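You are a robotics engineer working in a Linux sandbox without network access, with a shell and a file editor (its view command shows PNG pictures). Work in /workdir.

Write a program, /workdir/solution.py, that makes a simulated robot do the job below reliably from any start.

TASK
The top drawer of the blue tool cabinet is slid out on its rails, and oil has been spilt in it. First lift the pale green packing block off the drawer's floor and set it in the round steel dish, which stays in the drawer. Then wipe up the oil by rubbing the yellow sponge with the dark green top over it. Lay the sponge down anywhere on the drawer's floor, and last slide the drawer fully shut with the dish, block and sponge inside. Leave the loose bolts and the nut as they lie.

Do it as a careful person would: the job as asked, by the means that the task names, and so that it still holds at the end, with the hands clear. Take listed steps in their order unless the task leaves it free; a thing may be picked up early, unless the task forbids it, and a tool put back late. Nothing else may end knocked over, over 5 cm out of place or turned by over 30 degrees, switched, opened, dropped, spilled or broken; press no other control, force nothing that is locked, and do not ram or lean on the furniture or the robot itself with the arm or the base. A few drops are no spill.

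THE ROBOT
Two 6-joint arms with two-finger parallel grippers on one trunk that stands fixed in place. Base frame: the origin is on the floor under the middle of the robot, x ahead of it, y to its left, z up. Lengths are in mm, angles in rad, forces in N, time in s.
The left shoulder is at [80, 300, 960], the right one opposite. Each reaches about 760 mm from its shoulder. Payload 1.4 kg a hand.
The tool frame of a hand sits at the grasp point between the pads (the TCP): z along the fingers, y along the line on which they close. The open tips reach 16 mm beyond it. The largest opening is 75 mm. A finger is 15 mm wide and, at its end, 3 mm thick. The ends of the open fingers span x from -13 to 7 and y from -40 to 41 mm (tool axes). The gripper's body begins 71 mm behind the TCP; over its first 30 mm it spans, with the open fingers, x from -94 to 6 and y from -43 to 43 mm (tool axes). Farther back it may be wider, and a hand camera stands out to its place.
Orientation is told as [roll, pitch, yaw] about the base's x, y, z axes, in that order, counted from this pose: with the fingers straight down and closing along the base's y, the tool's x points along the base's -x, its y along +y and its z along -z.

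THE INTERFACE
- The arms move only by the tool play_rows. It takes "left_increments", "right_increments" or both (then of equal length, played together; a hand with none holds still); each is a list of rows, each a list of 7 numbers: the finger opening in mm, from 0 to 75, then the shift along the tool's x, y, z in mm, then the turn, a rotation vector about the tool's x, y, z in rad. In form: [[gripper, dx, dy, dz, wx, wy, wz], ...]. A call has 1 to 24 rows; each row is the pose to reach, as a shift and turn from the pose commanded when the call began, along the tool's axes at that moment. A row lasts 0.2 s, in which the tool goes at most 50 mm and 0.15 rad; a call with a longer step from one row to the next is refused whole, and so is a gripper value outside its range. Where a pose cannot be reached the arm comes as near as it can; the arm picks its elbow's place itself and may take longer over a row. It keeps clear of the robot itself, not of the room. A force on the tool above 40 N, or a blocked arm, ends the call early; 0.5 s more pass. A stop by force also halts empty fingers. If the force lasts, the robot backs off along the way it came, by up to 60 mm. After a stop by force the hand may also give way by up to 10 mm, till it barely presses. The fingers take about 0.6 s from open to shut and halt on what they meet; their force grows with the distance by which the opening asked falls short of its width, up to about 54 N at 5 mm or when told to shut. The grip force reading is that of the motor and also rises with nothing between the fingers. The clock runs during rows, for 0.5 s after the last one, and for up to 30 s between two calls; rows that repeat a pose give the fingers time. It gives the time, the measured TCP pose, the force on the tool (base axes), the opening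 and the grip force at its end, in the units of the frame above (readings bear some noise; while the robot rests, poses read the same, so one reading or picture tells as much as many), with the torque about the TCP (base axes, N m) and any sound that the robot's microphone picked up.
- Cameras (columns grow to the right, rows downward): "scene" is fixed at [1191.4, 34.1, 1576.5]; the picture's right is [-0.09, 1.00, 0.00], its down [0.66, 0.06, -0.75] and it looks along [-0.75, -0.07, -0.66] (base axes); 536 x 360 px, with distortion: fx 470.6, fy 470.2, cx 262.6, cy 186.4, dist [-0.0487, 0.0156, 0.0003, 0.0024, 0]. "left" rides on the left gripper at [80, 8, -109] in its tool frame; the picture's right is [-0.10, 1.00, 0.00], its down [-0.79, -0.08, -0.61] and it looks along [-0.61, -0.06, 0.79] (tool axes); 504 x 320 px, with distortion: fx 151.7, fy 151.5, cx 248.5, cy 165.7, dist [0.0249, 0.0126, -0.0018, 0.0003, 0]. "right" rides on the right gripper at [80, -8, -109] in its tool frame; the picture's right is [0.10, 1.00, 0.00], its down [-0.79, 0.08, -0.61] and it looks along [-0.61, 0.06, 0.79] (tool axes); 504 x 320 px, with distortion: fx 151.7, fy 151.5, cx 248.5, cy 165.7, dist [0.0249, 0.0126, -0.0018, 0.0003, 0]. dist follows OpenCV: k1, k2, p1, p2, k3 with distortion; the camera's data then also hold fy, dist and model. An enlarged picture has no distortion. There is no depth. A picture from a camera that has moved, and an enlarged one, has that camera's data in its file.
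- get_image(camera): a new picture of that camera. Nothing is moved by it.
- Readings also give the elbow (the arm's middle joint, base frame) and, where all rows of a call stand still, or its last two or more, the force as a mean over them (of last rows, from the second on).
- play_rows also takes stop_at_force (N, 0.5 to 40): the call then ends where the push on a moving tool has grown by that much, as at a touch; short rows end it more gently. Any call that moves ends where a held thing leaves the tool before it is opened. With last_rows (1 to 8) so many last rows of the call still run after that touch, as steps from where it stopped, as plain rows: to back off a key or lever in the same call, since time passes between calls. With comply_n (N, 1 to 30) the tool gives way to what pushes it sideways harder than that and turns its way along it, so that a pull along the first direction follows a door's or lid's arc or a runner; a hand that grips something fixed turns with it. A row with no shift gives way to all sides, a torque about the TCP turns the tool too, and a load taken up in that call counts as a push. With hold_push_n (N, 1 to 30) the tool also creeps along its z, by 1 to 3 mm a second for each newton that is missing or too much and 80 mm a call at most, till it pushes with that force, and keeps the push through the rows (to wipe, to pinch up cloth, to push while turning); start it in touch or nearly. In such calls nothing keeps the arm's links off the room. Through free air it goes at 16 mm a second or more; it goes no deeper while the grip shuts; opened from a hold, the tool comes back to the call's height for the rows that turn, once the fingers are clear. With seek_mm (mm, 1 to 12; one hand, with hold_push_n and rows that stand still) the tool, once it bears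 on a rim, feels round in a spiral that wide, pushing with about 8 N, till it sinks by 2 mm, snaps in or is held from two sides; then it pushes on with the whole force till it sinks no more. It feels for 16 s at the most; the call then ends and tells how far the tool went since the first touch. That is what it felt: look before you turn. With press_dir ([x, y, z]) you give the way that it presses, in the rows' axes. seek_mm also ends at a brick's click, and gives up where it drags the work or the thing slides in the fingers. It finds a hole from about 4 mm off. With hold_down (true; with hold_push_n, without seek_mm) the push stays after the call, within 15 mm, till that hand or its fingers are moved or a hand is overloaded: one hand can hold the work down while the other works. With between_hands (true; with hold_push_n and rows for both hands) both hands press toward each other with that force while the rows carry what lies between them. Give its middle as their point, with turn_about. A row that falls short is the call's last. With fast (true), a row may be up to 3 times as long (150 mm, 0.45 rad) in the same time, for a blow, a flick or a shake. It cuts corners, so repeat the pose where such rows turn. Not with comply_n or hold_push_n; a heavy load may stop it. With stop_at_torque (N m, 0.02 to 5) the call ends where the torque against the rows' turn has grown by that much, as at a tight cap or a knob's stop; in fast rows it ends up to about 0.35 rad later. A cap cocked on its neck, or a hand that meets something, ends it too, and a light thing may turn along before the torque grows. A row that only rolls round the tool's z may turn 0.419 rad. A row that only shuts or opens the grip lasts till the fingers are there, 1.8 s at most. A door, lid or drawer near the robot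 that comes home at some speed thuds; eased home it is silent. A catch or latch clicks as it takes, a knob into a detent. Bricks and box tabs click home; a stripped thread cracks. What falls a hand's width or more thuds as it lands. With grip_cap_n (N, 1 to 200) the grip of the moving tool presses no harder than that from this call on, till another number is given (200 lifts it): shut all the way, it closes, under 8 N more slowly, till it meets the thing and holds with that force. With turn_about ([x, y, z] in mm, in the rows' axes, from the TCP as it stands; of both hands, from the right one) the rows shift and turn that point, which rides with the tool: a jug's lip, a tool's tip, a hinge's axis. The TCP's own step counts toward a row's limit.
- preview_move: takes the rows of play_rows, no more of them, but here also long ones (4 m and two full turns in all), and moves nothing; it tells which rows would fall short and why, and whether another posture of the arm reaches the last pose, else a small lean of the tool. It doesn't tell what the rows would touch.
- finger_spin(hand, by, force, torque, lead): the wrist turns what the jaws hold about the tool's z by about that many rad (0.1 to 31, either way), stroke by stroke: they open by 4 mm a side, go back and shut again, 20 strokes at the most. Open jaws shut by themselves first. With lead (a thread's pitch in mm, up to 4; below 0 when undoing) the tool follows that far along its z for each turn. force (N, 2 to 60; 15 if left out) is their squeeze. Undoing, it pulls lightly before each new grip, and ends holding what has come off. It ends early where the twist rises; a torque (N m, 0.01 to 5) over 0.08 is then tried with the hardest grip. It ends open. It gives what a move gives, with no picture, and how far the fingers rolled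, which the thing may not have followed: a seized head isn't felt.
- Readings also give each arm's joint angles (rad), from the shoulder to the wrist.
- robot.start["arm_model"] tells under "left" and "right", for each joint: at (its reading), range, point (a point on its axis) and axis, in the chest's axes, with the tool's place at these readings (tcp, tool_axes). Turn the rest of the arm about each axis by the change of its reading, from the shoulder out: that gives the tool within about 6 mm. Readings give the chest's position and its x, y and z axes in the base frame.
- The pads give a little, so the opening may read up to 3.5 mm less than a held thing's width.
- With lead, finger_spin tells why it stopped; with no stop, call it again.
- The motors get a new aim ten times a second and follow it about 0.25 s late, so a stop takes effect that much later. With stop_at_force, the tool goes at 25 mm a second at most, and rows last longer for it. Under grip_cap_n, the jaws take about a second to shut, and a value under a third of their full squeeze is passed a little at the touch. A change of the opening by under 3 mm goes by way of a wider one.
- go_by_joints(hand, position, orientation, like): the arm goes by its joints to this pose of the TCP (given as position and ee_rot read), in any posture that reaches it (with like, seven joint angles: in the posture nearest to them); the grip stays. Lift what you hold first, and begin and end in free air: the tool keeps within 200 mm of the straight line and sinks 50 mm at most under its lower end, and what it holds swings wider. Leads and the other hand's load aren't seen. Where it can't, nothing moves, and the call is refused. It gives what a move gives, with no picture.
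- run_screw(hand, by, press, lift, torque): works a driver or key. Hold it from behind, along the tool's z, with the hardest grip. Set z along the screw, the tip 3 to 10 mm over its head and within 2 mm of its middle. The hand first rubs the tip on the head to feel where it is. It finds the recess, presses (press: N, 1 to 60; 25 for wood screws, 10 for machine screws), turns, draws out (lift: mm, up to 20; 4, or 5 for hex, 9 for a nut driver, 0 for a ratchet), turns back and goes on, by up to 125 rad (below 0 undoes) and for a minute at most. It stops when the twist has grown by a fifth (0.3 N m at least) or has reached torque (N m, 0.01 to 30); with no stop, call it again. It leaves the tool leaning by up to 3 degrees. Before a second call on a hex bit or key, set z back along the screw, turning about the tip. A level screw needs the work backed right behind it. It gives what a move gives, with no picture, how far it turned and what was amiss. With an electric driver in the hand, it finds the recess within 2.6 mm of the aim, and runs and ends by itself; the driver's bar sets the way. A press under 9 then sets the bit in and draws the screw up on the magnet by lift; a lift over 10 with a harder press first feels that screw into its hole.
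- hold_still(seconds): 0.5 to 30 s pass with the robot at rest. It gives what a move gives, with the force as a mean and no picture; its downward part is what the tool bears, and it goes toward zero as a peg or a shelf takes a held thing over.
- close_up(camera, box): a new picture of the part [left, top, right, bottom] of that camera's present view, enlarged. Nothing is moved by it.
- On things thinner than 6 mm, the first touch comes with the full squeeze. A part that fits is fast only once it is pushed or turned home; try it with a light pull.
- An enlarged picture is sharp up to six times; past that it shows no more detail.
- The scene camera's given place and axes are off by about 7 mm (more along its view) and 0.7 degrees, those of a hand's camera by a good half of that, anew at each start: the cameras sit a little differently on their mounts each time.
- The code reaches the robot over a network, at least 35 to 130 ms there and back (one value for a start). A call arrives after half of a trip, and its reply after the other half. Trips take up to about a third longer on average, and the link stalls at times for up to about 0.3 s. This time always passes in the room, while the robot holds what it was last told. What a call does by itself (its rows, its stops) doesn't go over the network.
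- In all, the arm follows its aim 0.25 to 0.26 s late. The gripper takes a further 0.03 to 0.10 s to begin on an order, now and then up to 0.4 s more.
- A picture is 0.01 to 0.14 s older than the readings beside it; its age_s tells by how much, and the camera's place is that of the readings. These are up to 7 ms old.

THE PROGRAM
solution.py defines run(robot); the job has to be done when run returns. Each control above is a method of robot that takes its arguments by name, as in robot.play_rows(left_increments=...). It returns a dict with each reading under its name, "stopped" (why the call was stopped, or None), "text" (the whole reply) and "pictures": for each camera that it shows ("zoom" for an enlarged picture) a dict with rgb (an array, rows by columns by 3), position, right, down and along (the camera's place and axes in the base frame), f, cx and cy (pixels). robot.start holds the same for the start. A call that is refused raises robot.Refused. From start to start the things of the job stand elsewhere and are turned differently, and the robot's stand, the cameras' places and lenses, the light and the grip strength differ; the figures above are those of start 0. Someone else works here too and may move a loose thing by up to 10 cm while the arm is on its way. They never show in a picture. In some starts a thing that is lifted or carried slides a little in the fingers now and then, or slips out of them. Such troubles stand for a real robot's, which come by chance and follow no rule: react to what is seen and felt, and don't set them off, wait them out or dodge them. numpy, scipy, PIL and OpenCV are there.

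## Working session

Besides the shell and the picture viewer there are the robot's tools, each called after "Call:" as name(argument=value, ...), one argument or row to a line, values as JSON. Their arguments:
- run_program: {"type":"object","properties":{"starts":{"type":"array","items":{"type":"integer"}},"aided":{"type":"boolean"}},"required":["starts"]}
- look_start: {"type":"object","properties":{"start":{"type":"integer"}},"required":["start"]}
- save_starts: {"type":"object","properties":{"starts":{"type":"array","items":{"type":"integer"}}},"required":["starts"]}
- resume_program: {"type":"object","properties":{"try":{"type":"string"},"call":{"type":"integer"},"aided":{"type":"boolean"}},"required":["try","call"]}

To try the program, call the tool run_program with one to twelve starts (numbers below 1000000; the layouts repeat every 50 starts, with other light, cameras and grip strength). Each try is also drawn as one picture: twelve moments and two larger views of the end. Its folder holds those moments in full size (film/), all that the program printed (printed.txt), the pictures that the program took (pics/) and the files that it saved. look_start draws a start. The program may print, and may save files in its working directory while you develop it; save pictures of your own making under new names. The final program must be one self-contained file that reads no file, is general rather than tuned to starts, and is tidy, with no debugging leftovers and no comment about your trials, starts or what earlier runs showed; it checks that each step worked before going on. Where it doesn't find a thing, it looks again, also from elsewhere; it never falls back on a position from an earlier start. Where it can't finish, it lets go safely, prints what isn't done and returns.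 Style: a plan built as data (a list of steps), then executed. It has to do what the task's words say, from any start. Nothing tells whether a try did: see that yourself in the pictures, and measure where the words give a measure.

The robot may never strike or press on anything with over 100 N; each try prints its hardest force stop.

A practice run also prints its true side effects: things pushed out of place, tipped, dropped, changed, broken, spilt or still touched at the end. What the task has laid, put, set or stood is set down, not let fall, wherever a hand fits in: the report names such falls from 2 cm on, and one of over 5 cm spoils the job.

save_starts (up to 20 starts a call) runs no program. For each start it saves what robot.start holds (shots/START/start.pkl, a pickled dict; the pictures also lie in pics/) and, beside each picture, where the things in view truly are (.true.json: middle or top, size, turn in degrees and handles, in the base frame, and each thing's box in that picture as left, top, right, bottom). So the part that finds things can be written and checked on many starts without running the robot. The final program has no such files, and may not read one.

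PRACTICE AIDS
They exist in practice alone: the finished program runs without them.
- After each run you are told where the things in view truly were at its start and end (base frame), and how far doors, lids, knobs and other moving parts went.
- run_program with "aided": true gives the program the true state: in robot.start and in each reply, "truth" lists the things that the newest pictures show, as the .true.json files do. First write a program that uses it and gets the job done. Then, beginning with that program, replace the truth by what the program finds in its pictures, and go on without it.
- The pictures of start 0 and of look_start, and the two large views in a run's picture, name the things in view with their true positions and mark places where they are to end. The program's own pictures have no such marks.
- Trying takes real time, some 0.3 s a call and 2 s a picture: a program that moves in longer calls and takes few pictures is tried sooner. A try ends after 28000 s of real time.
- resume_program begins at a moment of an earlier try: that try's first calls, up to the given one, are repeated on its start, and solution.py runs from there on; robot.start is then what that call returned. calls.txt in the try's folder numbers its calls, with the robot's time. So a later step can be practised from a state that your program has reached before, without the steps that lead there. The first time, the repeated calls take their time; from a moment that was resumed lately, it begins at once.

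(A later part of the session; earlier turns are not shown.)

```bash
cd /workdir; cat dev/arm.py dev/plan.py
```

```text
class Setback(Exception):
    """A step went wrong; it may be tried afresh."""


class Hand:
    """One arm. Its poses are told in the scene camera's frame, from which its readings differ by `shift`."""

    def __init__(self, robot, side):
        self.robot, self.side, self.kin = robot, side, Kinematics(robot.start, side)
        self.opening, self.load, self.parked = OPEN, None, False
        self.shift, self.mount = np.zeros(3), np.zeros(3)
        self.note(robot.start)

    def note(self, reply):
        pos, self.rot = tool_pose(reply, self.side)
        self.pos, self.force = pos - self.shift, np.array(reply[self.side + "_force"])
        self.width, self.text = reply[self.side + "_width"], reply.get("text", "")

    def register(self, change):
        self.shift, self.pos, self.kin.base = self.shift + change, self.pos - change, self.kin.base - change

    def outline(self):
        """Groups of balls that enclose the fingers, the gripper, what it holds, its camera and the arm."""
        balls, count = hand_balls(self.width), len(FINGER)
        groups = [balls[:count], balls[count:2 * count], balls[2 * count:-4], balls[-4:]]
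        groups[:0] = [] if self.load is None else [self.load]
        joints = self.kin.joints(self.kin.inverse(self.pos, self.rot)[0])
        return ([np.c_[group[:, :3] @ self.rot.T + self.pos, group[:, 3]] for group in groups]
                + [np.c_[joints[i:i + 2], [42, 42]] for i in range(3)])

    def view(self):
        view = View(self.robot.get_image(camera=self.side)["pictures"][self.side])
        view = view.corrected(np.zeros(3), self.rot @ self.mount - self.shift)
        view.cover(self.outline()[:-4], 2)
        return view

    def clearance(self, obstacles, pos, rot, opening, landing=True):
        """Per pose: the least gap (mm) to the obstacles, and the room (rad) left in the joints.

        In a landing the fingertips and what they hold may come down to the floor."""
        balls = hand_balls(opening)
        may_land = balls[:, 2] > -30
        if self.load is not None:
            balls, may_land = np.vstack([balls, self.load]), np.r_[may_land, [True] * len(self.load)]
        posture, room = self.kin.inverse(pos, rot)
        _, elbow, pitch, wrist = np.moveaxis(self.kin.joints(posture), -2, 0)
        arm = np.stack([wrist, pitch, 0.7 * pitch + 0.3 * elbow], -2)
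        points = np.concatenate([pos[..., None, :] + balls[:, :3] @ np.swapaxes(rot, -1, -2), arm], -2)
        floor = np.where(np.r_[may_land & landing, [False] * 3], np.inf, points[..., 2] - FLOOR)
        sizes = np.r_[balls[:, 3] + 0.05 * np.linalg.norm(balls[:, [0, 2]], axis=1), [ARM_RADIUS] * 3]
        return (np.minimum(obstacles.distance(points), floor) - sizes).min(-1), room

    def play(self, positions, rotations=None, push=None, **options):
        """Pass through these poses, pressing down with `push` newtons if given."""
        positions = np.atleast_2d(positions)
        rotations = np.broadcast_to(self.rot if rotations is None else rotations, (len(positions), 3, 3))
        positions = self.kin.within_reach(positions, rotations)
        pos, rot, self.parked = self.pos, self.rot, False
        for first in range(0, len(positions), 24):
            places, axes = positions[first:first + 24], rotations[first:first + 24]
            rows = np.c_[np.full(len(places), self.opening), (places - pos) @ rot, Rotation.from_matrix(rot.T @ axes).as_rotvec()]
            if push:
                options.update(hold_push_n=push, press_dir=(-UP @ rot).tolist())
            reply = self.robot.play_rows(**{self.side + "_increments": rows.tolist()}, **options)
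            self.note(reply)
            if reply["stopped"]:
                raise Setback(f"the {self.side} arm stopped: {reply['stopped']}")
            pos, rot = places[-1], axes[-1]

    def line(self, pos, rot=None, step=15.0, **options):
        spin = Rotation.from_matrix((self.rot if rot is None else rot) @ self.rot.T).as_rotvec()
        count = int(max(np.linalg.norm(pos - self.pos) / step, np.linalg.norm(spin) * 180 / step)) + 1
        share = np.arange(1, count + 1)[:, None] / count
        self.play(self.pos + share * (pos - self.pos), turn(share * spin) @ self.rot, **options)

    def settle(self, pos, rot, within=1.5):
        """Go to a pose and work off what friction and sag leave of the way."""
        for _ in range(5):
            self.line(pos, rot, step=5)
            if np.linalg.norm((pos - self.pos) * [1, 1, 0.5]) < within:
                break

    def rise(self, height):
        goal, rot = self.pos + height * UP, self.rot
        for _ in range(3):
            if goal[2] - self.pos[2] > 5:
                self.line(goal, rot, step=7)

    def touch_down(self):
        """Sink until the hand, or what it holds, bears lightly on something."""
        for _ in range(8):
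            height = self.pos[2]
            self.play([self.pos] * 7, push=3)
            if height - self.pos[2] < 6:
                break

    def slide(self, goals, rot, force):
        """Press down and follow the goals in short steps, unless the fingers stick fast or slip off what they press on."""
        self.play([self.pos] * 6, push=force)
        level, lead = self.pos[2], np.zeros(3)
        for goal in np.repeat(goals, 12, axis=0):
            way = (goal - self.pos) * LEVEL
            if np.linalg.norm(way) > 7 and self.pos[2] > level - 9 and np.linalg.norm(lead) < 50:
                aim = self.pos + way * min(1, 20 / np.linalg.norm(way))
                self.line(aim, rot, step=4.1, push=force)
                lead += (aim - self.pos) * LEVEL
        self.line(self.pos - 0.8 * lead, step=5)

    def withdraw(self, obstacles):
        """Take the weight off the fingers and draw them back lengthways, since a soft thing clings to rising fingers."""
        level = self.pos[2]
        for _ in range(6):
            if self.pos[2] < level + 2:
                self.line(self.pos + 10 * UP, step=5.1)
        places = self.pos - 38 * self.rot[:, 2] * [[1, 1, 1], [0.5, 0.5, 1], [0, 0, 1]]
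        gap, _ = self.clearance(obstacles, places, np.tile(self.rot, (3, 1, 1)), self.width)
        self.line(places[np.argmax(np.minimum(gap, 10) + [2, 1, 0])], step=5)

    def grip(self, opening, force=200):
        self.opening = opening
        self.play([self.pos] * 6, grip_cap_n=force)

    def route(self, obstacles, goal, margin=25.0):
        """Go to a posture by the joints, with the shoulder raised wherever the way would pass too near."""
        here = self.kin.inverse(self.pos, self.rot)[0]
        share, lifts = np.linspace(0, 1, 31), np.arange(0, 0.7, 0.01)
        direct, raised = here + share[:, None] * (goal - here), np.array([0, -1, 0, 0, 0, 0])
        poses = self.kin.forward(direct[:, None] + lifts[:, None] * raised)
        gap = self.clearance(obstacles, *poses, max(self.opening, self.width), landing=False)[0]
        along = np.r_[0, np.cumsum(np.linalg.norm(np.diff(poses[0][:, 0], axis=0), axis=1))]
        need = np.minimum(margin, np.minimum(gap[0, 0] + 0.25 * along, gap[-1, 0] + 0.25 * (along[-1] - along)) - 3)
        lift = np.where(gap < need[:, None], lifts + lifts[1], 0).max(1)
        lift = np.minimum(np.maximum.accumulate(lift), np.maximum.accumulate(lift[::-1])[::-1])
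        path = np.vstack([here, direct + lift[:, None] * raised, goal])
        pos, rot = self.kin.forward(path)
        turned = Rotation.from_matrix(rot[1:] @ np.swapaxes(rot[:-1], 1, 2)).magnitude()
        rows = np.r_[0, np.cumsum(np.maximum(np.linalg.norm(np.diff(pos, axis=0), axis=1) / margin, turned / 0.1))]
        at = np.linspace(0, rows[-1], int(rows[-1]) + 3)[1:]
        self.play(*self.kin.forward(np.stack([np.interp(at, rows, joint) for joint in path.T], 1)))

    def go(self, obstacles, pos, rot, margin=25.0, within=4.0):
        self.route(obstacles, self.kin.inverse(pos, rot)[0], margin)
        if np.linalg.norm(pos - self.pos) > within:
            self.settle(pos, rot, within)

    def standoff(self, obstacles, pos, rot, height):
        """The position nearest to `height` above a pose that leaves a wide gap all round."""
        side = np.arange(-60, 61, 12)
        shifts = np.stack(np.meshgrid(side, side, np.arange(0, 150, 10)), -1).reshape(-1, 3)
        places = pos + height * UP + shifts
        gap, room = self.clearance(obstacles, places, np.tile(rot, (len(places), 1, 1)), max(self.opening, self.width))
        return places[np.argmax(6 * np.minimum(gap, 28) + 1500 * np.minimum(room, 0) - np.linalg.norm(shifts, axis=1))]

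    def rest_posture(self, wrist=1.1):
        return np.array([0.3 if self.side == "left" else -0.3, -0.45, 2.0, wrist, 0, 0])

    def park(self, obstacles):
        """Rise clear of whatever is at the fingers, and go where the arm hides nothing."""
        if not self.parked:
            self.rise(50)
            self.route(obstacles, self.rest_posture())
            self.parked = True

    def calibrate(self, obstacles):
        """Learn how the camera sits on its mount, from the shut fingers seen against the ceiling."""
        self.opening = 0.0
        for wrist in (0.0, -0.3, 0.3):
            self.route(obstacles, self.rest_posture(wrist))
            view = self.view()
            offset = find_tips(view, self.pos + self.rot @ [7, 0, 15])
            if offset is not None:
                self.mount -= offset @ view.axes[:2] @ self.rot
                break
        self.opening = OPEN
        self.route(obstacles, self.rest_posture())
        self.parked = True


PAD = np.array([[x, y, z] for y in (-0.5, 0.5) for z, back in ((16, -11), (6, -16), (-4, -22), (-14, -30))
                for x in np.linspace(back, 7, 4)])
SAFE, PEEK = 4.0, 45.0


# A grip is chosen among rows of (yaw, pitch, roll, shift lengthways, shift across) in the frame of the thing.
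Grip = collections.namedtuple("Grip", "opening height bite force rows")
Press = collections.namedtuple("Press", "opening depth force stroke trail span scales")
GRIPS = {"block": Grip(54.0, 1, 5, 20, choices([0, np.pi], np.linspace(-0.85, 0.85, 35), [0], [-8, 0, 8], [0])),
         "sponge": Grip(OPEN, 6, 24, 8, choices([0, np.pi], np.linspace(-0.85, 0.85, 19), [-0.12, 0, 0.12], [-16, -8, 0, 8, 16], [0]))}
PRESSES = {"block": Press(0.0, 1, 5, 170, [8, 4], np.array([np.pi, 1.0, 0.7, 14, 3]), [0.35, 0.3, 6, 2]),
           "sponge": Press(30.0, 12, 4, 105, [15, 11], np.array([np.pi, 1.0, 0.5, 20, 9]), [0.45, 0.12, 6, 3])}


class Hold:
    """Poses of a hand in the frame of the thing that it takes, whose origin lies on the floor."""

    def __init__(self, offset, axes, opening):
        self.offset, self.axes, self.opening = offset, axes, opening

    @classmethod
    def of(cls, rows, opening, height, bite):
        """With the fingertips at a height, and the lowest `bite` of the pads centred on each row's shift."""
        axes = tool_axes(*rows[:, :3].T)
        pad = PAD @ np.swapaxes(axes, 1, 2)
        weight = np.maximum(pad[..., 2:].min(1, keepdims=True) + bite - pad[..., 2:], 0)
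        middle = (weight * pad).sum(1) / weight.sum(1)
        return cls(np.c_[rows[:, 3:] - middle[:, :2], height + tip_depth(axes, opening)], axes, opening)

    def __getitem__(self, index):
        return Hold(self.offset[index], self.axes[index], self.opening)

    def at(self, centre, axes):
        pos = centre + apply(axes, self.offset)
        return pos, np.broadcast_to(axes @ self.axes, pos.shape + (3,)).copy()

    def load(self, size):
        """Balls in the tool's frame that stand for the thing held."""
        radius = size[2] / 2
        centres = choices([-1, 0, 1], [-1, 1], [0]) * (size / 2 - radius + 2) + radius * UP
        return np.c_[(centres - self.offset) @ self.axes, np.full(len(centres), radius)]


def comfort(hand, obstacles, pos, rot, opening, rise=40.0):
    """The gap round a hand that comes down to a pose; below SAFE, and falling steeply, where it can't."""
    gap, room = hand.clearance(obstacles, pos, rot, opening)
    room = np.minimum(room, hand.kin.inverse(pos + rise * UP, rot)[1])
    return np.minimum(gap, 15) + 2 * np.minimum(gap - SAFE, 0) + 600 * np.minimum(room, 0) + 60 * np.minimum(room - 0.1, 0)


def strain(values, scales):
    return np.square(values / np.asarray(scales)).sum(-1)


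def staleness(hand, site, name, rot):
    """How much these turns of a hand repeat those that were tried on a thing where it lies now."""
    return 6 * sum(np.maximum(1 - np.linalg.norm(rot - tried, axis=(-2, -1)) / 0.5, 0) for side, centre, tried in site.tried
                   if side == hand.side and np.linalg.norm(centre - site.things[name].centre) < 20)


def best_of(hands, rate, low, high):
    """The hand and the point of a box with the best merit, and their comfort; `rate` gives both."""
    found = [(*search(lambda x: rate(hand, x)[0], low, high), hand) for hand in hands]
    x, _, hand = max(found, key=lambda entry: entry[1])
    return hand, x[None], rate(hand, x[None])[1][0]


def in_dish(site, x):
    """Poses of the block on the dish's floor, from its turn, two tilts and a shift."""
    axes = turn(np.c_[x[:, 1:3], 0 * x[:, 0]]) @ about_z(x[:, 0]) @ site.things["block"].axes
    return site.dish + np.c_[x[:, 3:5], DISH_BASE + np.abs(axes[:, 2, :2]) @ SIZES["block"][:2] / 2], axes


def dish_comfort(hand, site, hold, x):
    """The comfort of setting the block in the dish in these ways, and what speaks against each."""
    return comfort(hand, site.obstacles("block"), *hold.at(*in_dish(site, x)), 48.0, 55), strain(x, [1.8, 0.17, 0.17, 8, 8])


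def plan_block_place(hand, hold, site):
    def rate(hand, x):
        ease, cost = dish_comfort(hand, site, hold, x)
        return ease - cost, ease

    span = np.array([np.pi, 0.35, 0.35, 14, 14])
    _, x, ease = best_of([hand], rate, -span, span)
    centre, axes = in_dish(site, x)
    return *hold.at(centre[0], axes[0]), ease


def wipe_lanes(site):
    """Where the sponge's middle goes: lanes across the drawer, from the innermost outward, each with its two ends."""
    oil, lanes = site.drawer.local(site.oil), []
    middle, half = (oil[:, 0].min() + oil[:, 0].max()) / 2, max(np.ptp(oil[:, 0]) / 2 - 18, 8)
    for u in middle + np.linspace(-half, half, int(half / 9) + 2):
        band = oil[np.abs(oil[:, 0] - u) < 20, 1]
        if len(band):
            across = (band.min() + band.max()) / 2 + max(np.ptp(band) / 2 + 3, 35) * np.linspace(-1, 1, 21)
            points = site.drawer.world(choices([min(u, FRONT - site.drawer.slid - 60)], across, [FLOOR]))
            points = points[site.free_floor("sponge", points) > 54]
            lanes += [points[[0, -1]]] if len(points) > 3 else []
    if not lanes:
        raise Setback("the sponge has no room on the oil")
    return np.array(lanes)


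def wipe_comfort(hand, site, hold, turns, lanes):
    """The comfort of wiping with the sponge turned by these angles, and what speaks against each."""
    obstacles, axes = site.obstacles("sponge"), about_z(turns) @ site.things["sponge"].axes
    return np.min([comfort(hand, obstacles, *hold.at(end, axes), 45.0, 20) for end in lanes.reshape(-1, 3)], 0), (turns / 1.8) ** 2


def plan_wipe(hand, hold, site):
    """The hand's lanes and its turn for wiping. It trails the sponge behind it, since a pushed sponge jams."""
    turns, lanes = np.linspace(-np.pi, np.pi, 181), wipe_lanes(site)
    ease, cost = wipe_comfort(hand, site, hold, turns, lanes)
    best = np.argmax(ease - cost)
    lanes, rots = hold.at(lanes, about_z(turns[best]) @ site.things["sponge"].axes)
    middle, rot = lanes.mean((0, 1)), rots[0, 0]
    levers = hand.kin.joints(hand.kin.inverse(middle, rot)[0])[1:3] - middle
    leaning = (levers[:, 2] * [1, 6]) @ levers
    return lanes if leaning @ (lanes[0, 1] - lanes[0, 0]) > 0 else lanes[:, ::-1], rot, ease[best]


class Grasps:
    """The grips of each hand with which the work on a thing can be done, wherever they may take it."""

    def __init__(self, hands, site, name):
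        self.site, self.name, self.options = site, name, []
        grip, turns = GRIPS[name], np.linspace(-np.pi, np.pi, 25)
        holds = Hold.of(grip.rows, grip.opening, grip.height, grip.bite)
        for hand in hands:
            if name == "block":
                star = np.array([[0, 0], [1, 0], [0, 1], [-1, 0], [0, -1]])
                ways = np.array([[angle, *0.2 * tilt, *12 * shift] for angle in turns for tilt in star for shift in star])
                ease, cost = dish_comfort(hand, site, holds[:, None], ways)
            else:
                lanes = wipe_lanes(site)
                ease, cost = wipe_comfort(hand, site, holds[:, None], turns, lanes[[0, len(lanes) // 2, -1]])
            work, merit = ease.max(1), 0.3 * (ease - cost).max(1) - strain(grip.rows[:, 1:4], [0.45, 0.08, 8])
            self.options += [(hand, holds[i], work[i], merit[i]) for i in np.flatnonzero(work > SAFE - 4)]

    def rate(self, options, centres, axes):
        obstacles = self.site.obstacles(self.name)
        return np.array([np.minimum(comfort(hand, obstacles, *hold.at(centres, axes), hold.opening), work + 4)
                         for hand, hold, work, _ in options])

    def best(self):
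        """The hand, the hold and their comfort for taking the thing where it lies."""
        thing = self.site.things[self.name]
        ease = self.rate(self.options, thing.centre, thing.axes)
        merit = [merit - staleness(hand, self.site, self.name, thing.axes @ hold.axes) for hand, hold, _, merit in self.options]
        index = np.argmax(ease + 4 * np.minimum(ease - SAFE - 1, 0) + merit)
        return *self.options[index][:2], ease[index]

    def prospects(self, centres):
        """How well the thing could be taken at these places, though it turned a little on the way."""
        some, axes = self.options[::len(self.options) // 70 + 1], self.site.things[self.name].axes
        merit = 0.4 * np.minimum([[option[3]] for option in some], 0)
        return np.min([(self.rate(some, centres, about_z(slip) @ axes) + merit).max(0) for slip in (-0.1, 0.1)], 0)


def gap_to(points, name, centres, axes):
    """How far a thing's outline stays from the nearest of some points on the floor."""
    beyond = np.abs((points - centres[:, None]) @ axes)[..., :2] - SIZES[name][:2] / 2
    return (np.linalg.norm(np.maximum(beyond, 0), axis=-1) + np.minimum(beyond.max(-1), 0)).min(1)


def footing(site, name, centres, axes):
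    """The free floor round a thing's outline."""
    inset = choices([-1, 0, 1], [-1, 0, 1], [0]) * (SIZES[name] / 2 - 10)
    return site.free_floor(name, centres[:, None] + inset @ np.swapaxes(axes, -1, -2)).min(1) - 12


def plan_route(site, name, appeal):
    """The corners of a way along the floor to an appealing place: short, clear of things, and dry for the block."""
    thing, drawer = site.things[name], site.drawer
    u, v, _ = drawer.local(thing.centre)
    us, vs = np.arange(FACE + 40 + (u - FACE) % 10, FRONT, 10), np.arange((v + SIDE) % 10 - SIDE, SIDE, 10)
    cells = drawer.world(choices(us, vs, [FLOOR]))
    gap = footing(site, name, cells, thing.axes)
    toll = 1 + np.maximum(12 - gap, 0) / 8 + np.maximum(-gap, 0) + np.maximum(40 - site.floor.room(cells, drawer), 0) / 20
    if name == "block":
        dry = gap_to(site.oil[::len(site.oil) // 400 + 1], name, cells, thing.axes)
        toll += np.maximum(14 - dry, 0) / 8 + np.maximum(2 - dry, 0) / 2
    first, second = spatial.KDTree(cells).query_pairs(23, output_type="ndarray").T
    steps = np.linalg.norm(cells[first] - cells[second], axis=1) * (toll[first] + toll[second]) / 2
    start = np.linalg.norm(cells - thing.centre, axis=1).argmin()
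    cost, before = csgraph.dijkstra(sparse.csr_matrix((steps, (first, second)), (len(cells),) * 2), False, start, True)
    worth = ndimage.minimum_filter(appeal(cells).reshape(len(us), len(vs)), 3).ravel()
    way = [np.argmax(np.minimum(worth, 12) + 3 * np.minimum(worth - SAFE - 1, 0) - cost / 30 - 2 * toll)]
    while before[way[0]] >= 0:
        way.insert(0, before[way[0]])
    bends = cv2.approxPolyDP(cells[way, :2].astype(np.float32), 4, False)[:, 0]
    return np.c_[bends, np.full(len(bends), FLOOR)]


def plan_drag(hands, site, name, way, stroke):
    """Fingertips on the trailing part of a thing's top, and the hand's positions for as much of a way as one stroke covers."""
    thing, press, obstacles = site.things[name], PRESSES[name], site.obstacles(name)
    path = np.linspace(way[:-1], way[1:], 17, axis=1)[:, 1:].reshape(-1, 3)
    path = path[np.logical_and.accumulate(np.linalg.norm(path - way[0], axis=1) < stroke)]
    stations = path[np.linspace(0, len(path) - 1, 6).astype(int)[1:]]
    heading = (stations.mean(0) - way[0]) @ thing.axes[:, :2]
    trail = np.r_[0, 0, 0, -heading / np.linalg.norm(heading) * press.trail]

    def holds(x):
        return Hold.of(x + trail, press.opening, thing.size[2] - press.depth, 2)

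    def rate(hand, x):
        pos, rot = holds(x).at(thing.centre, thing.axes)
        ease = np.minimum(comfort(hand, obstacles, pos, rot, press.opening), comfort(hand, obstacles, pos + 15 * UP, rot, PEEK))
        along = np.maximum([comfort(hand, obstacles, pos + station - thing.centre, rot, press.opening) for station in stations], -25)
        cost = staleness(hand, site, name, rot) + strain(x[:, 1:], press.scales)
        return ease + 4 * np.minimum(ease - SAFE - 1, 0) + along.mean(0) + 0.5 * along.min(0) - cost, ease

    hand, x, ease = best_of(hands, rate, -press.span, press.span)
    places, rots = holds(x)[0].at(path, thing.axes)
    places = places[np.logical_and.accumulate(comfort(hand, obstacles, places, rots, press.opening) > SAFE - 4)]
    return (hand, holds(x)[0], ease), [*places[15:-1:16], *places[-1:]]


def out_of_sight(site, centres, axes):
    """How far short the sponge falls of leaving the spill's place in full view of the scene camera."""
    spill = site.floor.points(site.spill, site.drawer)
    sight, spill = site.view.position - spill.mean(0), spill[::len(spill) // 60 + 1]
    return np.minimum(gap_to(np.vstack([spill, spill + sight * SIZES["sponge"][2] / sight[2]]), "sponge", centres, axes) - 25, 0)


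def plan_aside(hand, hold, site):
    """Where to lay the sponge down: nearby, on floor that is seen to be free, and off the spill's place."""
    held, drawer = hand.rot @ hold.axes.T, site.drawer
    here, axes = (hand.pos - held @ hold.offset) * LEVEL + FLOOR * UP, about_z(np.arctan2(held[1, 0], held[0, 0]))

    def placed(x):
        return drawer.world(np.c_[x[:, 1:], np.full(len(x), FLOOR)]), about_z(x[:, 0]) @ axes

    def rate(hand, x):
        centres, turned = placed(x)
        ease = np.minimum(comfort(hand, site.obstacles("sponge"), *hold.at(centres, turned), hold.opening),
                          footing(site, "sponge", centres, turned) - 6)
        hidden = np.minimum(site.floor.room(centres, drawer) - 50, 0) + out_of_sight(site, centres, turned)
        return ease + 3 * np.minimum(ease - SAFE - 2, 0) + 0.5 * hidden - strain(centres - here, 100) - (x[:, 0] / 0.7) ** 2, ease

    _, x, ease = best_of([hand], rate, [-1.9, FACE + 60, 60 - SIDE], [1.9, FRONT - drawer.slid - 35, SIDE - 50])
    centres, turned = placed(x)
    return *hold.at(centres[0], turned[0]), ease


def plan_push(hands, site):
    """A pose of the shut fingertips on the handle, from which the arm can follow the drawer all the way in."""
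    drawer, shut = site.drawer, copy.copy(site.drawer)
    shut.slid = TRAVEL

    def poses(x, u):
        rot = tool_axes(drawer.heading + np.pi + x[:, 1], -x[:, 2], x[:, 3])
        return drawer.world(np.c_[np.full(len(x), u), x[:, 0], np.full(len(x), HANDLE_Z)]) - apply(rot, [-2, 0, TIP]), rot

    def rate(hand, x):
        stations = np.linspace(HANDLE - drawer.slid + 45, HANDLE - TRAVEL - 40, 4)
        room = np.min([hand.kin.inverse(*poses(x, u))[1] for u in stations], 0)
        gap = np.minimum(hand.clearance(site.obstacles(), *poses(x, HANDLE - drawer.slid + 25), 0.0)[0],
                         hand.clearance(Obstacles(shut), *poses(x, HANDLE - TRAVEL + 25), 0.0)[0])
        ease = np.minimum(gap, 20) + 600 * np.minimum(room, 0)
        return ease + 100 * np.minimum(room, 0.25) - strain(x - [0, 0, 0.9, 0], [150, 0.26, 0.17, 0.15]), ease

    hand, x, ease = best_of(hands, rate, [-260, -0.8, 0.6, -0.5], [260, 0.8, 1.3, 0.5])
    pos, rot = poses(x, HANDLE - drawer.slid)
    return hand, pos[0], rot[0], ease


def plan_pull(hands, site):
    """A pose of the shut fingertips just behind the top of the drawer's front, from which the arm can draw it out."""
    drawer = site.drawer

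    def poses(x):
        rot, tips = tool_axes(*x[:, :3].T), np.outer(x[:, 3], [0, 1, 0]) + [FRONT - drawer.slid - 35, 0, HANDLE_Z - 8]
        return drawer.world(tips) - apply(rot, [0, 0, TIP]), rot

    def rate(hand, x):
        pos, rot = poses(x)
        room = hand.kin.inverse(pos + (drawer.slid + 50) * drawer.axes[:, 0], rot)[1]
        ease = comfort(hand, site.obstacles(), pos, rot, 0.0) + 600 * np.minimum(room - 0.05, 0)
        return ease - strain(x[:, 1:], [0.3, 0.3, 150]), ease

    hand, x, ease = best_of(hands, rate, [-np.pi, -0.8, -0.5, -240], [np.pi, 0.8, 0.5, 240])
    pos, rot = poses(x)
    return hand, pos[0], rot[0], ease


def plan_survey(hands, obstacles, spot):
    """A pose from which a hand's camera looks down on a spot."""

    def poses(x):
        rot = tool_axes(*x[:, :3].T)
        return spot + x[:, 3:] - apply(rot, [80, 0, -109]), rot

    def rate(hand, x):
        pos, rot = poses(x)
        gap, room = hand.clearance(obstacles, pos, rot, OPEN, landing=False)
        aim = -(apply(rot, [-0.3, 0, 0.95]) * x[:, 3:]).sum(1) / np.linalg.norm(x[:, 3:], axis=1)
        ease = np.minimum(gap, 45) + 600 * np.minimum(room - 0.1, 0)
        return ease + 60 * aim - strain(x[:, 3:], [40, 40, 100]), ease

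    hand, x, ease = best_of(hands, rate, [-np.pi, -0.9, -0.6, -200, -200, 220], [np.pi, 0.9, 0.6, 200, 200, 400])
    pos, rot = poses(x)
    return hand, pos[0], rot[0], ease
```

```bash
cd /workdir; cat dev/geo.py dev/kin.py; cat dev/trace.py; cat dev/lg.sh
```

```text
FLOOR = 795.0
FRONT, SIDE, FACE, TRAVEL = 201.0, 300.0, -152.0, 375.0
HANDLE, HANDLE_Z = 255.0, 912.0
DISH_RADIUS, DISH_HEIGHT, DISH_FLOOR, DISH_BASE = 74.0, 42.0, 62.0, 14.0
SIZES = {"block": np.array([72.0, 40.0, 16.0]), "sponge": np.array([90.0, 60.0, 31.0])}
TIP, OPEN, ARM_RADIUS = 16.0, 75.0, 48.0
UP, LEVEL = np.array([0.0, 0.0, 1.0]), np.array([1.0, 1.0, 0.0])

# Boxes (low corner, high corner) in the drawer's frame: u out along the rails, v across, z up.
SLIDING = np.array([[[FRONT, -315, 780], [219, 315, 932]], [[219, -300, 895], [HANDLE, 300, 922]],
                    [[FACE, SIDE, 780], [FRONT, SIDE + 3, 899]], [[FACE, -SIDE - 3, 780], [FRONT, -SIDE, 899]]])
STANDING = np.array([[[-620, -342, 0], [FACE, 342, 969]], [[-620, -330, 960], [-240, 330, 1065]],
                     [[-620, -330, 960], [-370, 330, 1260]]], float)

# Balls (x, y, z, radius) in the tool's frame; a finger's y counts from its pad.
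FINGER = np.array([[4, 1.5, 13, 3], [-7, 1.5, 13, 3], [3, 3, 0, 4], [-17, 3, 0, 4], [1, 6, -18, 6], [-30, 5, -18, 5],
                   [-2, 10, -36, 9], [-25, 10, -36, 9], [-48, 8, -38, 8], [-4, 17, -58, 12], [-30, 17, -58, 12],
                   [-58, 15, -60, 11], [-88, 13, -63, 9]], float)
BODY = np.array([[x, y, -79, 11] for x in (-84, -44, -4) for y in (-34, 0, 34)]
                + [[-44, 0, z, 31] for z in (-105, -135, -165)]
                + [[-82, 0, -102, 17], [10, 0, -118, 10], [35, 0, -118, 10], [60, 0, -118, 11], [86, 0, -120, 21]], float)


def choices(*values):
    return np.stack(np.meshgrid(*values, indexing="ij"), -1).reshape(-1, len(values))


def hand_balls(opening):
    finger = FINGER + [0, opening / 2, 0, 0]
    return np.vstack([finger, finger * [1, -1, 1, 1], BODY])


def box_distance(points, boxes):
    points = np.ascontiguousarray(np.moveaxis(points, -1, 0), np.float32)
    nearest = np.inf
    for low, high in boxes.tolist():
        beyond = np.array([np.maximum(a - p, p - b) for a, b, p in zip(low, high, points)])
        nearest = np.minimum(nearest, np.sqrt((np.maximum(beyond, 0) ** 2).sum(0)) + np.minimum(beyond.max(0), 0))
    return nearest


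class Drawer:
    """The frame of the fully open drawer, and how far it has slid in from there."""

    def __init__(self, x, y, heading):
        self.origin, self.axes, self.heading = np.array([x, y, 0.0]), about_z(heading), heading
        self.slid = 0.0

    def local(self, points):
        return (points - self.origin) @ self.axes

    def world(self, points):
        return np.asarray(points, float) @ self.axes.T + self.origin

    def boxes(self):
        return np.vstack([SLIDING - [self.slid, 0, 0], STANDING])


class Obstacles:
    """The furniture, the dish, and upright posts (x, y, radius, height) that stand for other things in the drawer."""

    def __init__(self, drawer, dish=None, posts=()):
        self.drawer, self.dish, self.posts = drawer, dish, posts

    def distance(self, points):
        gap = box_distance(self.drawer.local(points), self.drawer.boxes())
        low = points[..., 2] < FLOOR + DISH_HEIGHT + 60
        x, y, z = (points[low] - FLOOR * UP).T.astype(np.float32)
        sides = [(np.hypot(x - a, y - b) - radius, z - height) for a, b, radius, height in self.posts]
        if self.dish is not None:
            out = np.hypot(x - self.dish[0], y - self.dish[1])
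            wall = np.interp(z, [DISH_BASE, DISH_HEIGHT], [DISH_FLOOR, DISH_RADIUS - 2])
            sides.append((np.maximum(wall - out, out - DISH_RADIUS), z - DISH_HEIGHT))
        nearest = gap[low]
        for beside, above in sides:
            outside = np.hypot(np.maximum(beside, 0), np.maximum(above, 0))
            nearest = np.minimum(nearest, outside + np.minimum(np.maximum(beside, above), 0))
        gap[low] = nearest
        return gap


def search(score, low, high, tribes=16, count=240, rounds=14):
    """The best point of a box for a vectorised score: tribes spread along the first axis evolve, the worst die out."""
    rng = np.random.default_rng(0)
    low, span = np.array(low, float), np.subtract(high, low)
    points = rng.random((tribes, 2 * count, len(low)))
    points[..., 0] = (points[..., 0] + np.arange(tribes)[:, None]) / tribes
    for spread in np.geomspace(0.15, 0.008, rounds):
        values = score((low + points * span).reshape(-1, len(low))).reshape(points.shape[:2])
        alive = np.argsort(-values.max(1))[:max(2, int(0.88 * len(points)))]
        elite = points[alive[:, None], np.argsort(-values[alive])[:, :count // 20]]
        fresh = np.tile(elite, (1, 19, 1))
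        fresh += rng.normal(size=fresh.shape) * spread * rng.random(fresh.shape[:2] + (1,)) * np.r_[0.4, [1.5] * (len(low) - 1)]
        points = np.clip(np.concatenate([elite, fresh], 1), 0, 1)
    return low + elite[0, 0] * span, values.max()


def apply(rot, vector):
    return (rot @ np.asarray(vector, float)[..., None])[..., 0]


def tool_axes(yaw, pitch, roll):
    return about_z(yaw) @ turn(np.multiply.outer(roll, [1, 0, 0])) @ turn(np.multiply.outer(pitch, [0, 1, 0])) @ DOWN


def tip_depth(rot, opening):
    """How far the lowest corner of the fingertips lies below the TCP."""
    down = -rot[..., 2, :]
    return TIP * down[..., 2] + np.maximum(7 * down[..., 0], -10 * down[..., 0]) + np.abs(down[..., 1]) * (opening / 2 + 2)
import collections
import copy
import itertools

import numpy as np
import cv2
from scipy import ndimage, sparse, spatial
from scipy.sparse import csgraph
from scipy.spatial.transform import Rotation

DOWN = np.diag([-1.0, 1.0, -1.0])


def turn(vector):
    vector = np.asarray(vector, float)
    return Rotation.from_rotvec(vector.reshape(-1, 3)).as_matrix().reshape(vector.shape + (3,))


def about_z(angle):
    return turn(np.multiply.outer(angle, [0.0, 0.0, 1.0]))


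def tool_pose(reply, side):
    rot = Rotation.from_euler("xyz", reply[side + "_ee_rot"]).as_matrix() @ DOWN
    return np.array(reply[side + "_position"], float), rot


class Kinematics:
    """Closed-form kinematics of one arm; a posture is (swing, shoulder, elbow, wrist pitch, wrist yaw, roll)."""

    def __init__(self, start, side):
        model = start["arm_model"][side]
        point = np.array(model["point"]) + start["chest position"]
        axis, at, axes = np.array(model["axis"]), np.array(model["at"]), np.array(model["tool_axes"])
        self.base = np.array([point[0][0], point[0][1], point[1][2]])
        self.offset = np.linalg.norm((point[1] - point[0])[:2])
        upper, fore = point[3] - point[1], point[4] - point[3]
        self.upper, self.fore = np.linalg.norm(upper), np.linalg.norm(fore)
        self.reach = self.upper + self.fore - 12
        self.crook = at[3] - np.arccos(upper @ fore / self.upper / self.fore)
        wrist = point[5] + axis[5] * ((point[6] - point[5]) @ axis[5])
        self.link = np.linalg.norm(wrist - point[4])
        self.tcp = (np.array(model["tcp"]) + start["chest position"] - wrist) @ axes
        limits = np.array(model["range"])[[0, 1, 3, 4, 5, 6]]
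        limits[0] = np.sort(limits[0] * axis[0][2])
        limits[4] -= np.pi / 2
        self.limits = limits

    def inverse(self, pos, rot):
        """Postures for TCP poses, and the room (rad, or 200 mm of stretch) that each leaves to the nearest limit."""
        wrist = pos - rot @ self.tcp - self.base
        swing = np.arctan2(wrist[..., 1], wrist[..., 0])
        local = about_z(-swing) @ rot
        pitch = np.arctan2(local[..., 0, 2], local[..., 2, 2]) % (2 * np.pi)
        yaw = np.arcsin(np.clip(local[..., 1, 2], -1, 1))
        roll = np.arctan2(local[..., 1, 0], local[..., 1, 1])
        out = np.hypot(wrist[..., 0], wrist[..., 1]) - self.offset - self.link * np.sin(pitch)
        up = wrist[..., 2] - self.link * np.cos(pitch)
        cosine = (out ** 2 + up ** 2 - self.upper ** 2 - self.fore ** 2) / (2 * self.upper * self.fore)
        bend = np.arccos(np.clip(cosine, -1, 1))
        shoulder = np.arctan2(out, up) - np.arctan2(self.fore * np.sin(bend), self.upper + self.fore * np.cos(bend))
        elbow = bend + self.crook
        posture = np.stack([swing, shoulder, elbow, pitch - shoulder - elbow, yaw, roll], -1)
        room = np.minimum(posture - self.limits[:, 0], self.limits[:, 1] - posture) - 0.04
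        room[..., 2] = np.minimum(self.limits[2, 1] - elbow - 0.04, (self.reach - np.hypot(out, up) - 4) / 200)
        return posture, room.min(-1)

    def within_reach(self, pos, rot):
        """Positions drawn in just so far that the elbow stays bent: on a straight arm the force reading runs wild."""
        posture = self.inverse(pos, rot)[0]
        joints = self.joints(posture)
        stretch = pos - self.forward(posture)[0] + joints[..., 2, :] - joints[..., 0, :]
        return pos - stretch * np.maximum(1 - self.reach / np.linalg.norm(stretch, axis=-1, keepdims=True), 0)

    def joints(self, posture):
        """The shoulder, elbow, pitch joint and wrist points."""
        swing, shoulder, elbow, wrist = np.moveaxis(posture[..., :4], -1, 0)
        angles = np.stack([np.full_like(swing, np.pi / 2), shoulder, shoulder + elbow - self.crook, shoulder + elbow + wrist], -1)
        lengths = [self.offset, self.upper, self.fore, self.link]
        out, up = np.cumsum(lengths * np.sin(angles), -1), np.cumsum(lengths * np.cos(angles), -1)
        return self.base + np.stack([out * np.cos(swing)[..., None], out * np.sin(swing)[..., None], up], -1)

    def forward(self, posture):
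        rot = (about_z(posture[..., 0]) @ turn(np.multiply.outer(posture[..., 1:4].sum(-1), [0.0, 1.0, 0.0]))
               @ turn(np.multiply.outer(posture[..., 4], [-1.0, 0.0, 0.0])) @ about_z(posture[..., 5]))
        return self.joints(posture)[..., 3, :] + rot @ self.tcp, rot


import pickle, time, traceback
_log = open('log.txt', 'w'); _views = []; _G = {}
def L(*a): print(f"[{_G.get('t',0):.0f}]", *a, file=_log, flush=True)
def R(x, n=0): return np.round(np.asarray(x, float), n).tolist() if n else np.round(np.asarray(x, float)).astype(int).tolist()
def loc(p):
    d = _G['job'].site.drawer
    return R(d.local(p) - [0, 0, FLOOR]) if d is not None else R(p)
def wrap(owner, name, after):
    f = getattr(owner, name) if not isinstance(owner, dict) else owner[name]
    def g(*a, **k):
        t = time.process_time(); r = f(*a, **k); after(r, time.process_time() - t, *a, **k); return r
    owner.__setitem__(name, g) if isinstance(owner, dict) else setattr(owner, name, g)
def ang(rot):
    z = rot[:, 2]; return f"tilt {np.degrees(np.arccos(-z[2])):.0f} roll {np.degrees(np.arcsin(rot[2,1])):.0f}"
wrap(Job, '__init__', lambda r, t, s, *a: _G.update(job=s))
_play = Hand.play
_moves = []
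def _p(s, P, Rr=None, push=None, **k):
    P = np.atleast_2d(P); err = None; before = (s.pos + s.shift, s.rot)
    try: _play(s, P, Rr, push, **k)
    except Setback as e: err = e
    snd = [l for l in s.text.split('\n') if 'heard' in l]
    L('   play', s.side[0], len(P), 'push' if push else '', k or '', loc(s.pos), 'err', R((s.pos - P[-1]) @ (_G['job'].site.drawer.axes if _G['job'].site.drawer else np.eye(3))), 'w', s.width, 'F', R(s.force), *snd, err or '')
    _moves.append(dict(side=s.side, before=before, P=P + s.shift, R=Rr, after=(s.pos + s.shift, s.rot), push=push, force=s.force, err=bool(err), text=s.text))
    if err: raise err
Hand.play = _p
wrap(Hand, 'note', lambda r, t, s, rep: (_G.update(t=rep.get('t', 0)), _G.update(text=rep.get('text'))))
wrap(Hand, 'register', lambda r, t, s, c: L(' register', s.side, R(c, 1), R(s.shift, 1)))
wrap(Hand, 'calibrate', lambda r, t, s, o: L(' mount', s.side, R(s.mount, 1)))
def _keep(v, tag, **k):
    j = _G['job']; _views.append(dict(tag=tag, t=_G['t'], rgb=v.rgb, f=v.f, centre=v.centre, axes=v.axes, position=v.position, covered=v.covered.copy(), corr=j.site.correction,
        drawer=j.site.drawer and (*j.site.drawer.origin[:2], j.site.drawer.heading, j.site.drawer.slid), dish=j.site.dish, spill=j.site.spill, things={n: (t.centre, t.axes) for n, t in j.site.things.items()}, **k)); L(' view', len(_views) - 1, tag)
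wrap(Hand, 'view', lambda v, t, s: _keep(v, s.side, pos=s.pos, rot=s.rot, width=s.width))
wrap(Site, 'scene_view', lambda v, t, s: _keep(v, 'scene'))
G = globals()
def _yaw(a): return round((np.degrees(np.arctan2(a[1, 0], a[0, 0]) - _G['job'].site.drawer.heading) + 90) % 180 - 90)
wrap(G, 'find_thing', lambda r, t, v, d, n, *a, **k: L(' find', n, r and (loc(r.centre), _yaw(r.axes), R(r.rise, 1), '^' * int(r.size[2] > 40))))
wrap(G, 'find_dish', lambda r, t, *a, **k: L(' find dish', None if r is None else loc(r)))
wrap(G, 'find_slide', lambda r, t, *a: L(' slid', r))
def _hold(tag, r, t): L(tag, f'{t:.1f}s', r[0].side, R(r[1].offset), ang(r[1].axes), 'ease', round(r[2], 1))
wrap(Grasps, '__init__', lambda r, t, s, *a: L('grasps', s.name, f'{t:.1f}s', len(s.options)))
wrap(Grasps, 'best', lambda r, t, s: _hold('hold', r, t))
wrap(G, 'plan_drag', lambda r, t, *a: (_hold('drag', r[0], t), L('  goals', [loc(g)[:2] for g in r[1]])))
wrap(G, 'plan_route', lambda r, t, *a: L('route', f'{t:.1f}s', [loc(g)[:2] for g in r]))
for _n in ('plan_block_place', 'plan_aside', 'plan_push', 'plan_pull', 'plan_survey'):
    wrap(G, _n, lambda r, t, *a, _n=_n, **k: L(_n, f'{t:.1f}s', loc(r[-3]), ang(r[-2]), 'ease', round(r[-1], 1)))
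wrap(G, 'plan_wipe', lambda r, t, *a: L('plan_wipe', len(r[0]), loc(r[0][0, 0]), loc(r[0][-1, 1]), ang(r[1]), 'ease', round(r[2], 1)))
wrap(Site, 'find_oil', lambda r, t, s, *a: L(' oil', len(s.oil), len(s.oil) and (R(s.drawer.local(s.oil).min(0)[:2]), R(s.drawer.local(s.oil).max(0)[:2])), [loc(np.r_[p[:2], FLOOR])[:2] + [round(p[2])] for p in s.floor.posts(s.drawer)]))
_run, _print = run, print
def print(*a, **k):
    _print(*a, **k)
    if 'file' not in k: L('PRINT', *a)
def run(robot):
    try: _run(robot)
    finally: pickle.dump(_views, open('views.pkl', 'wb')); pickle.dump(_moves, open('moves.pkl', 'wb'))
# usage: lg.sh run t0 t1 [pattern-to-drop]
awk -v a=$2 -v b=$3 '{t=substr($1,2)+0; if(t>=a&&t<=b)print}' /workdir/runs/$1/log.txt | grep -v -E "view [0-9]+ scene|find dish${4:+|$4}" | sed -e "s/{'grip_cap_n': \([0-9]*\)}/g\1/; s/, /,/g; s/  */ /g; s/play //; s/stopped in row/row/; s/the commanded pose.*//" | cut -c1-150
```

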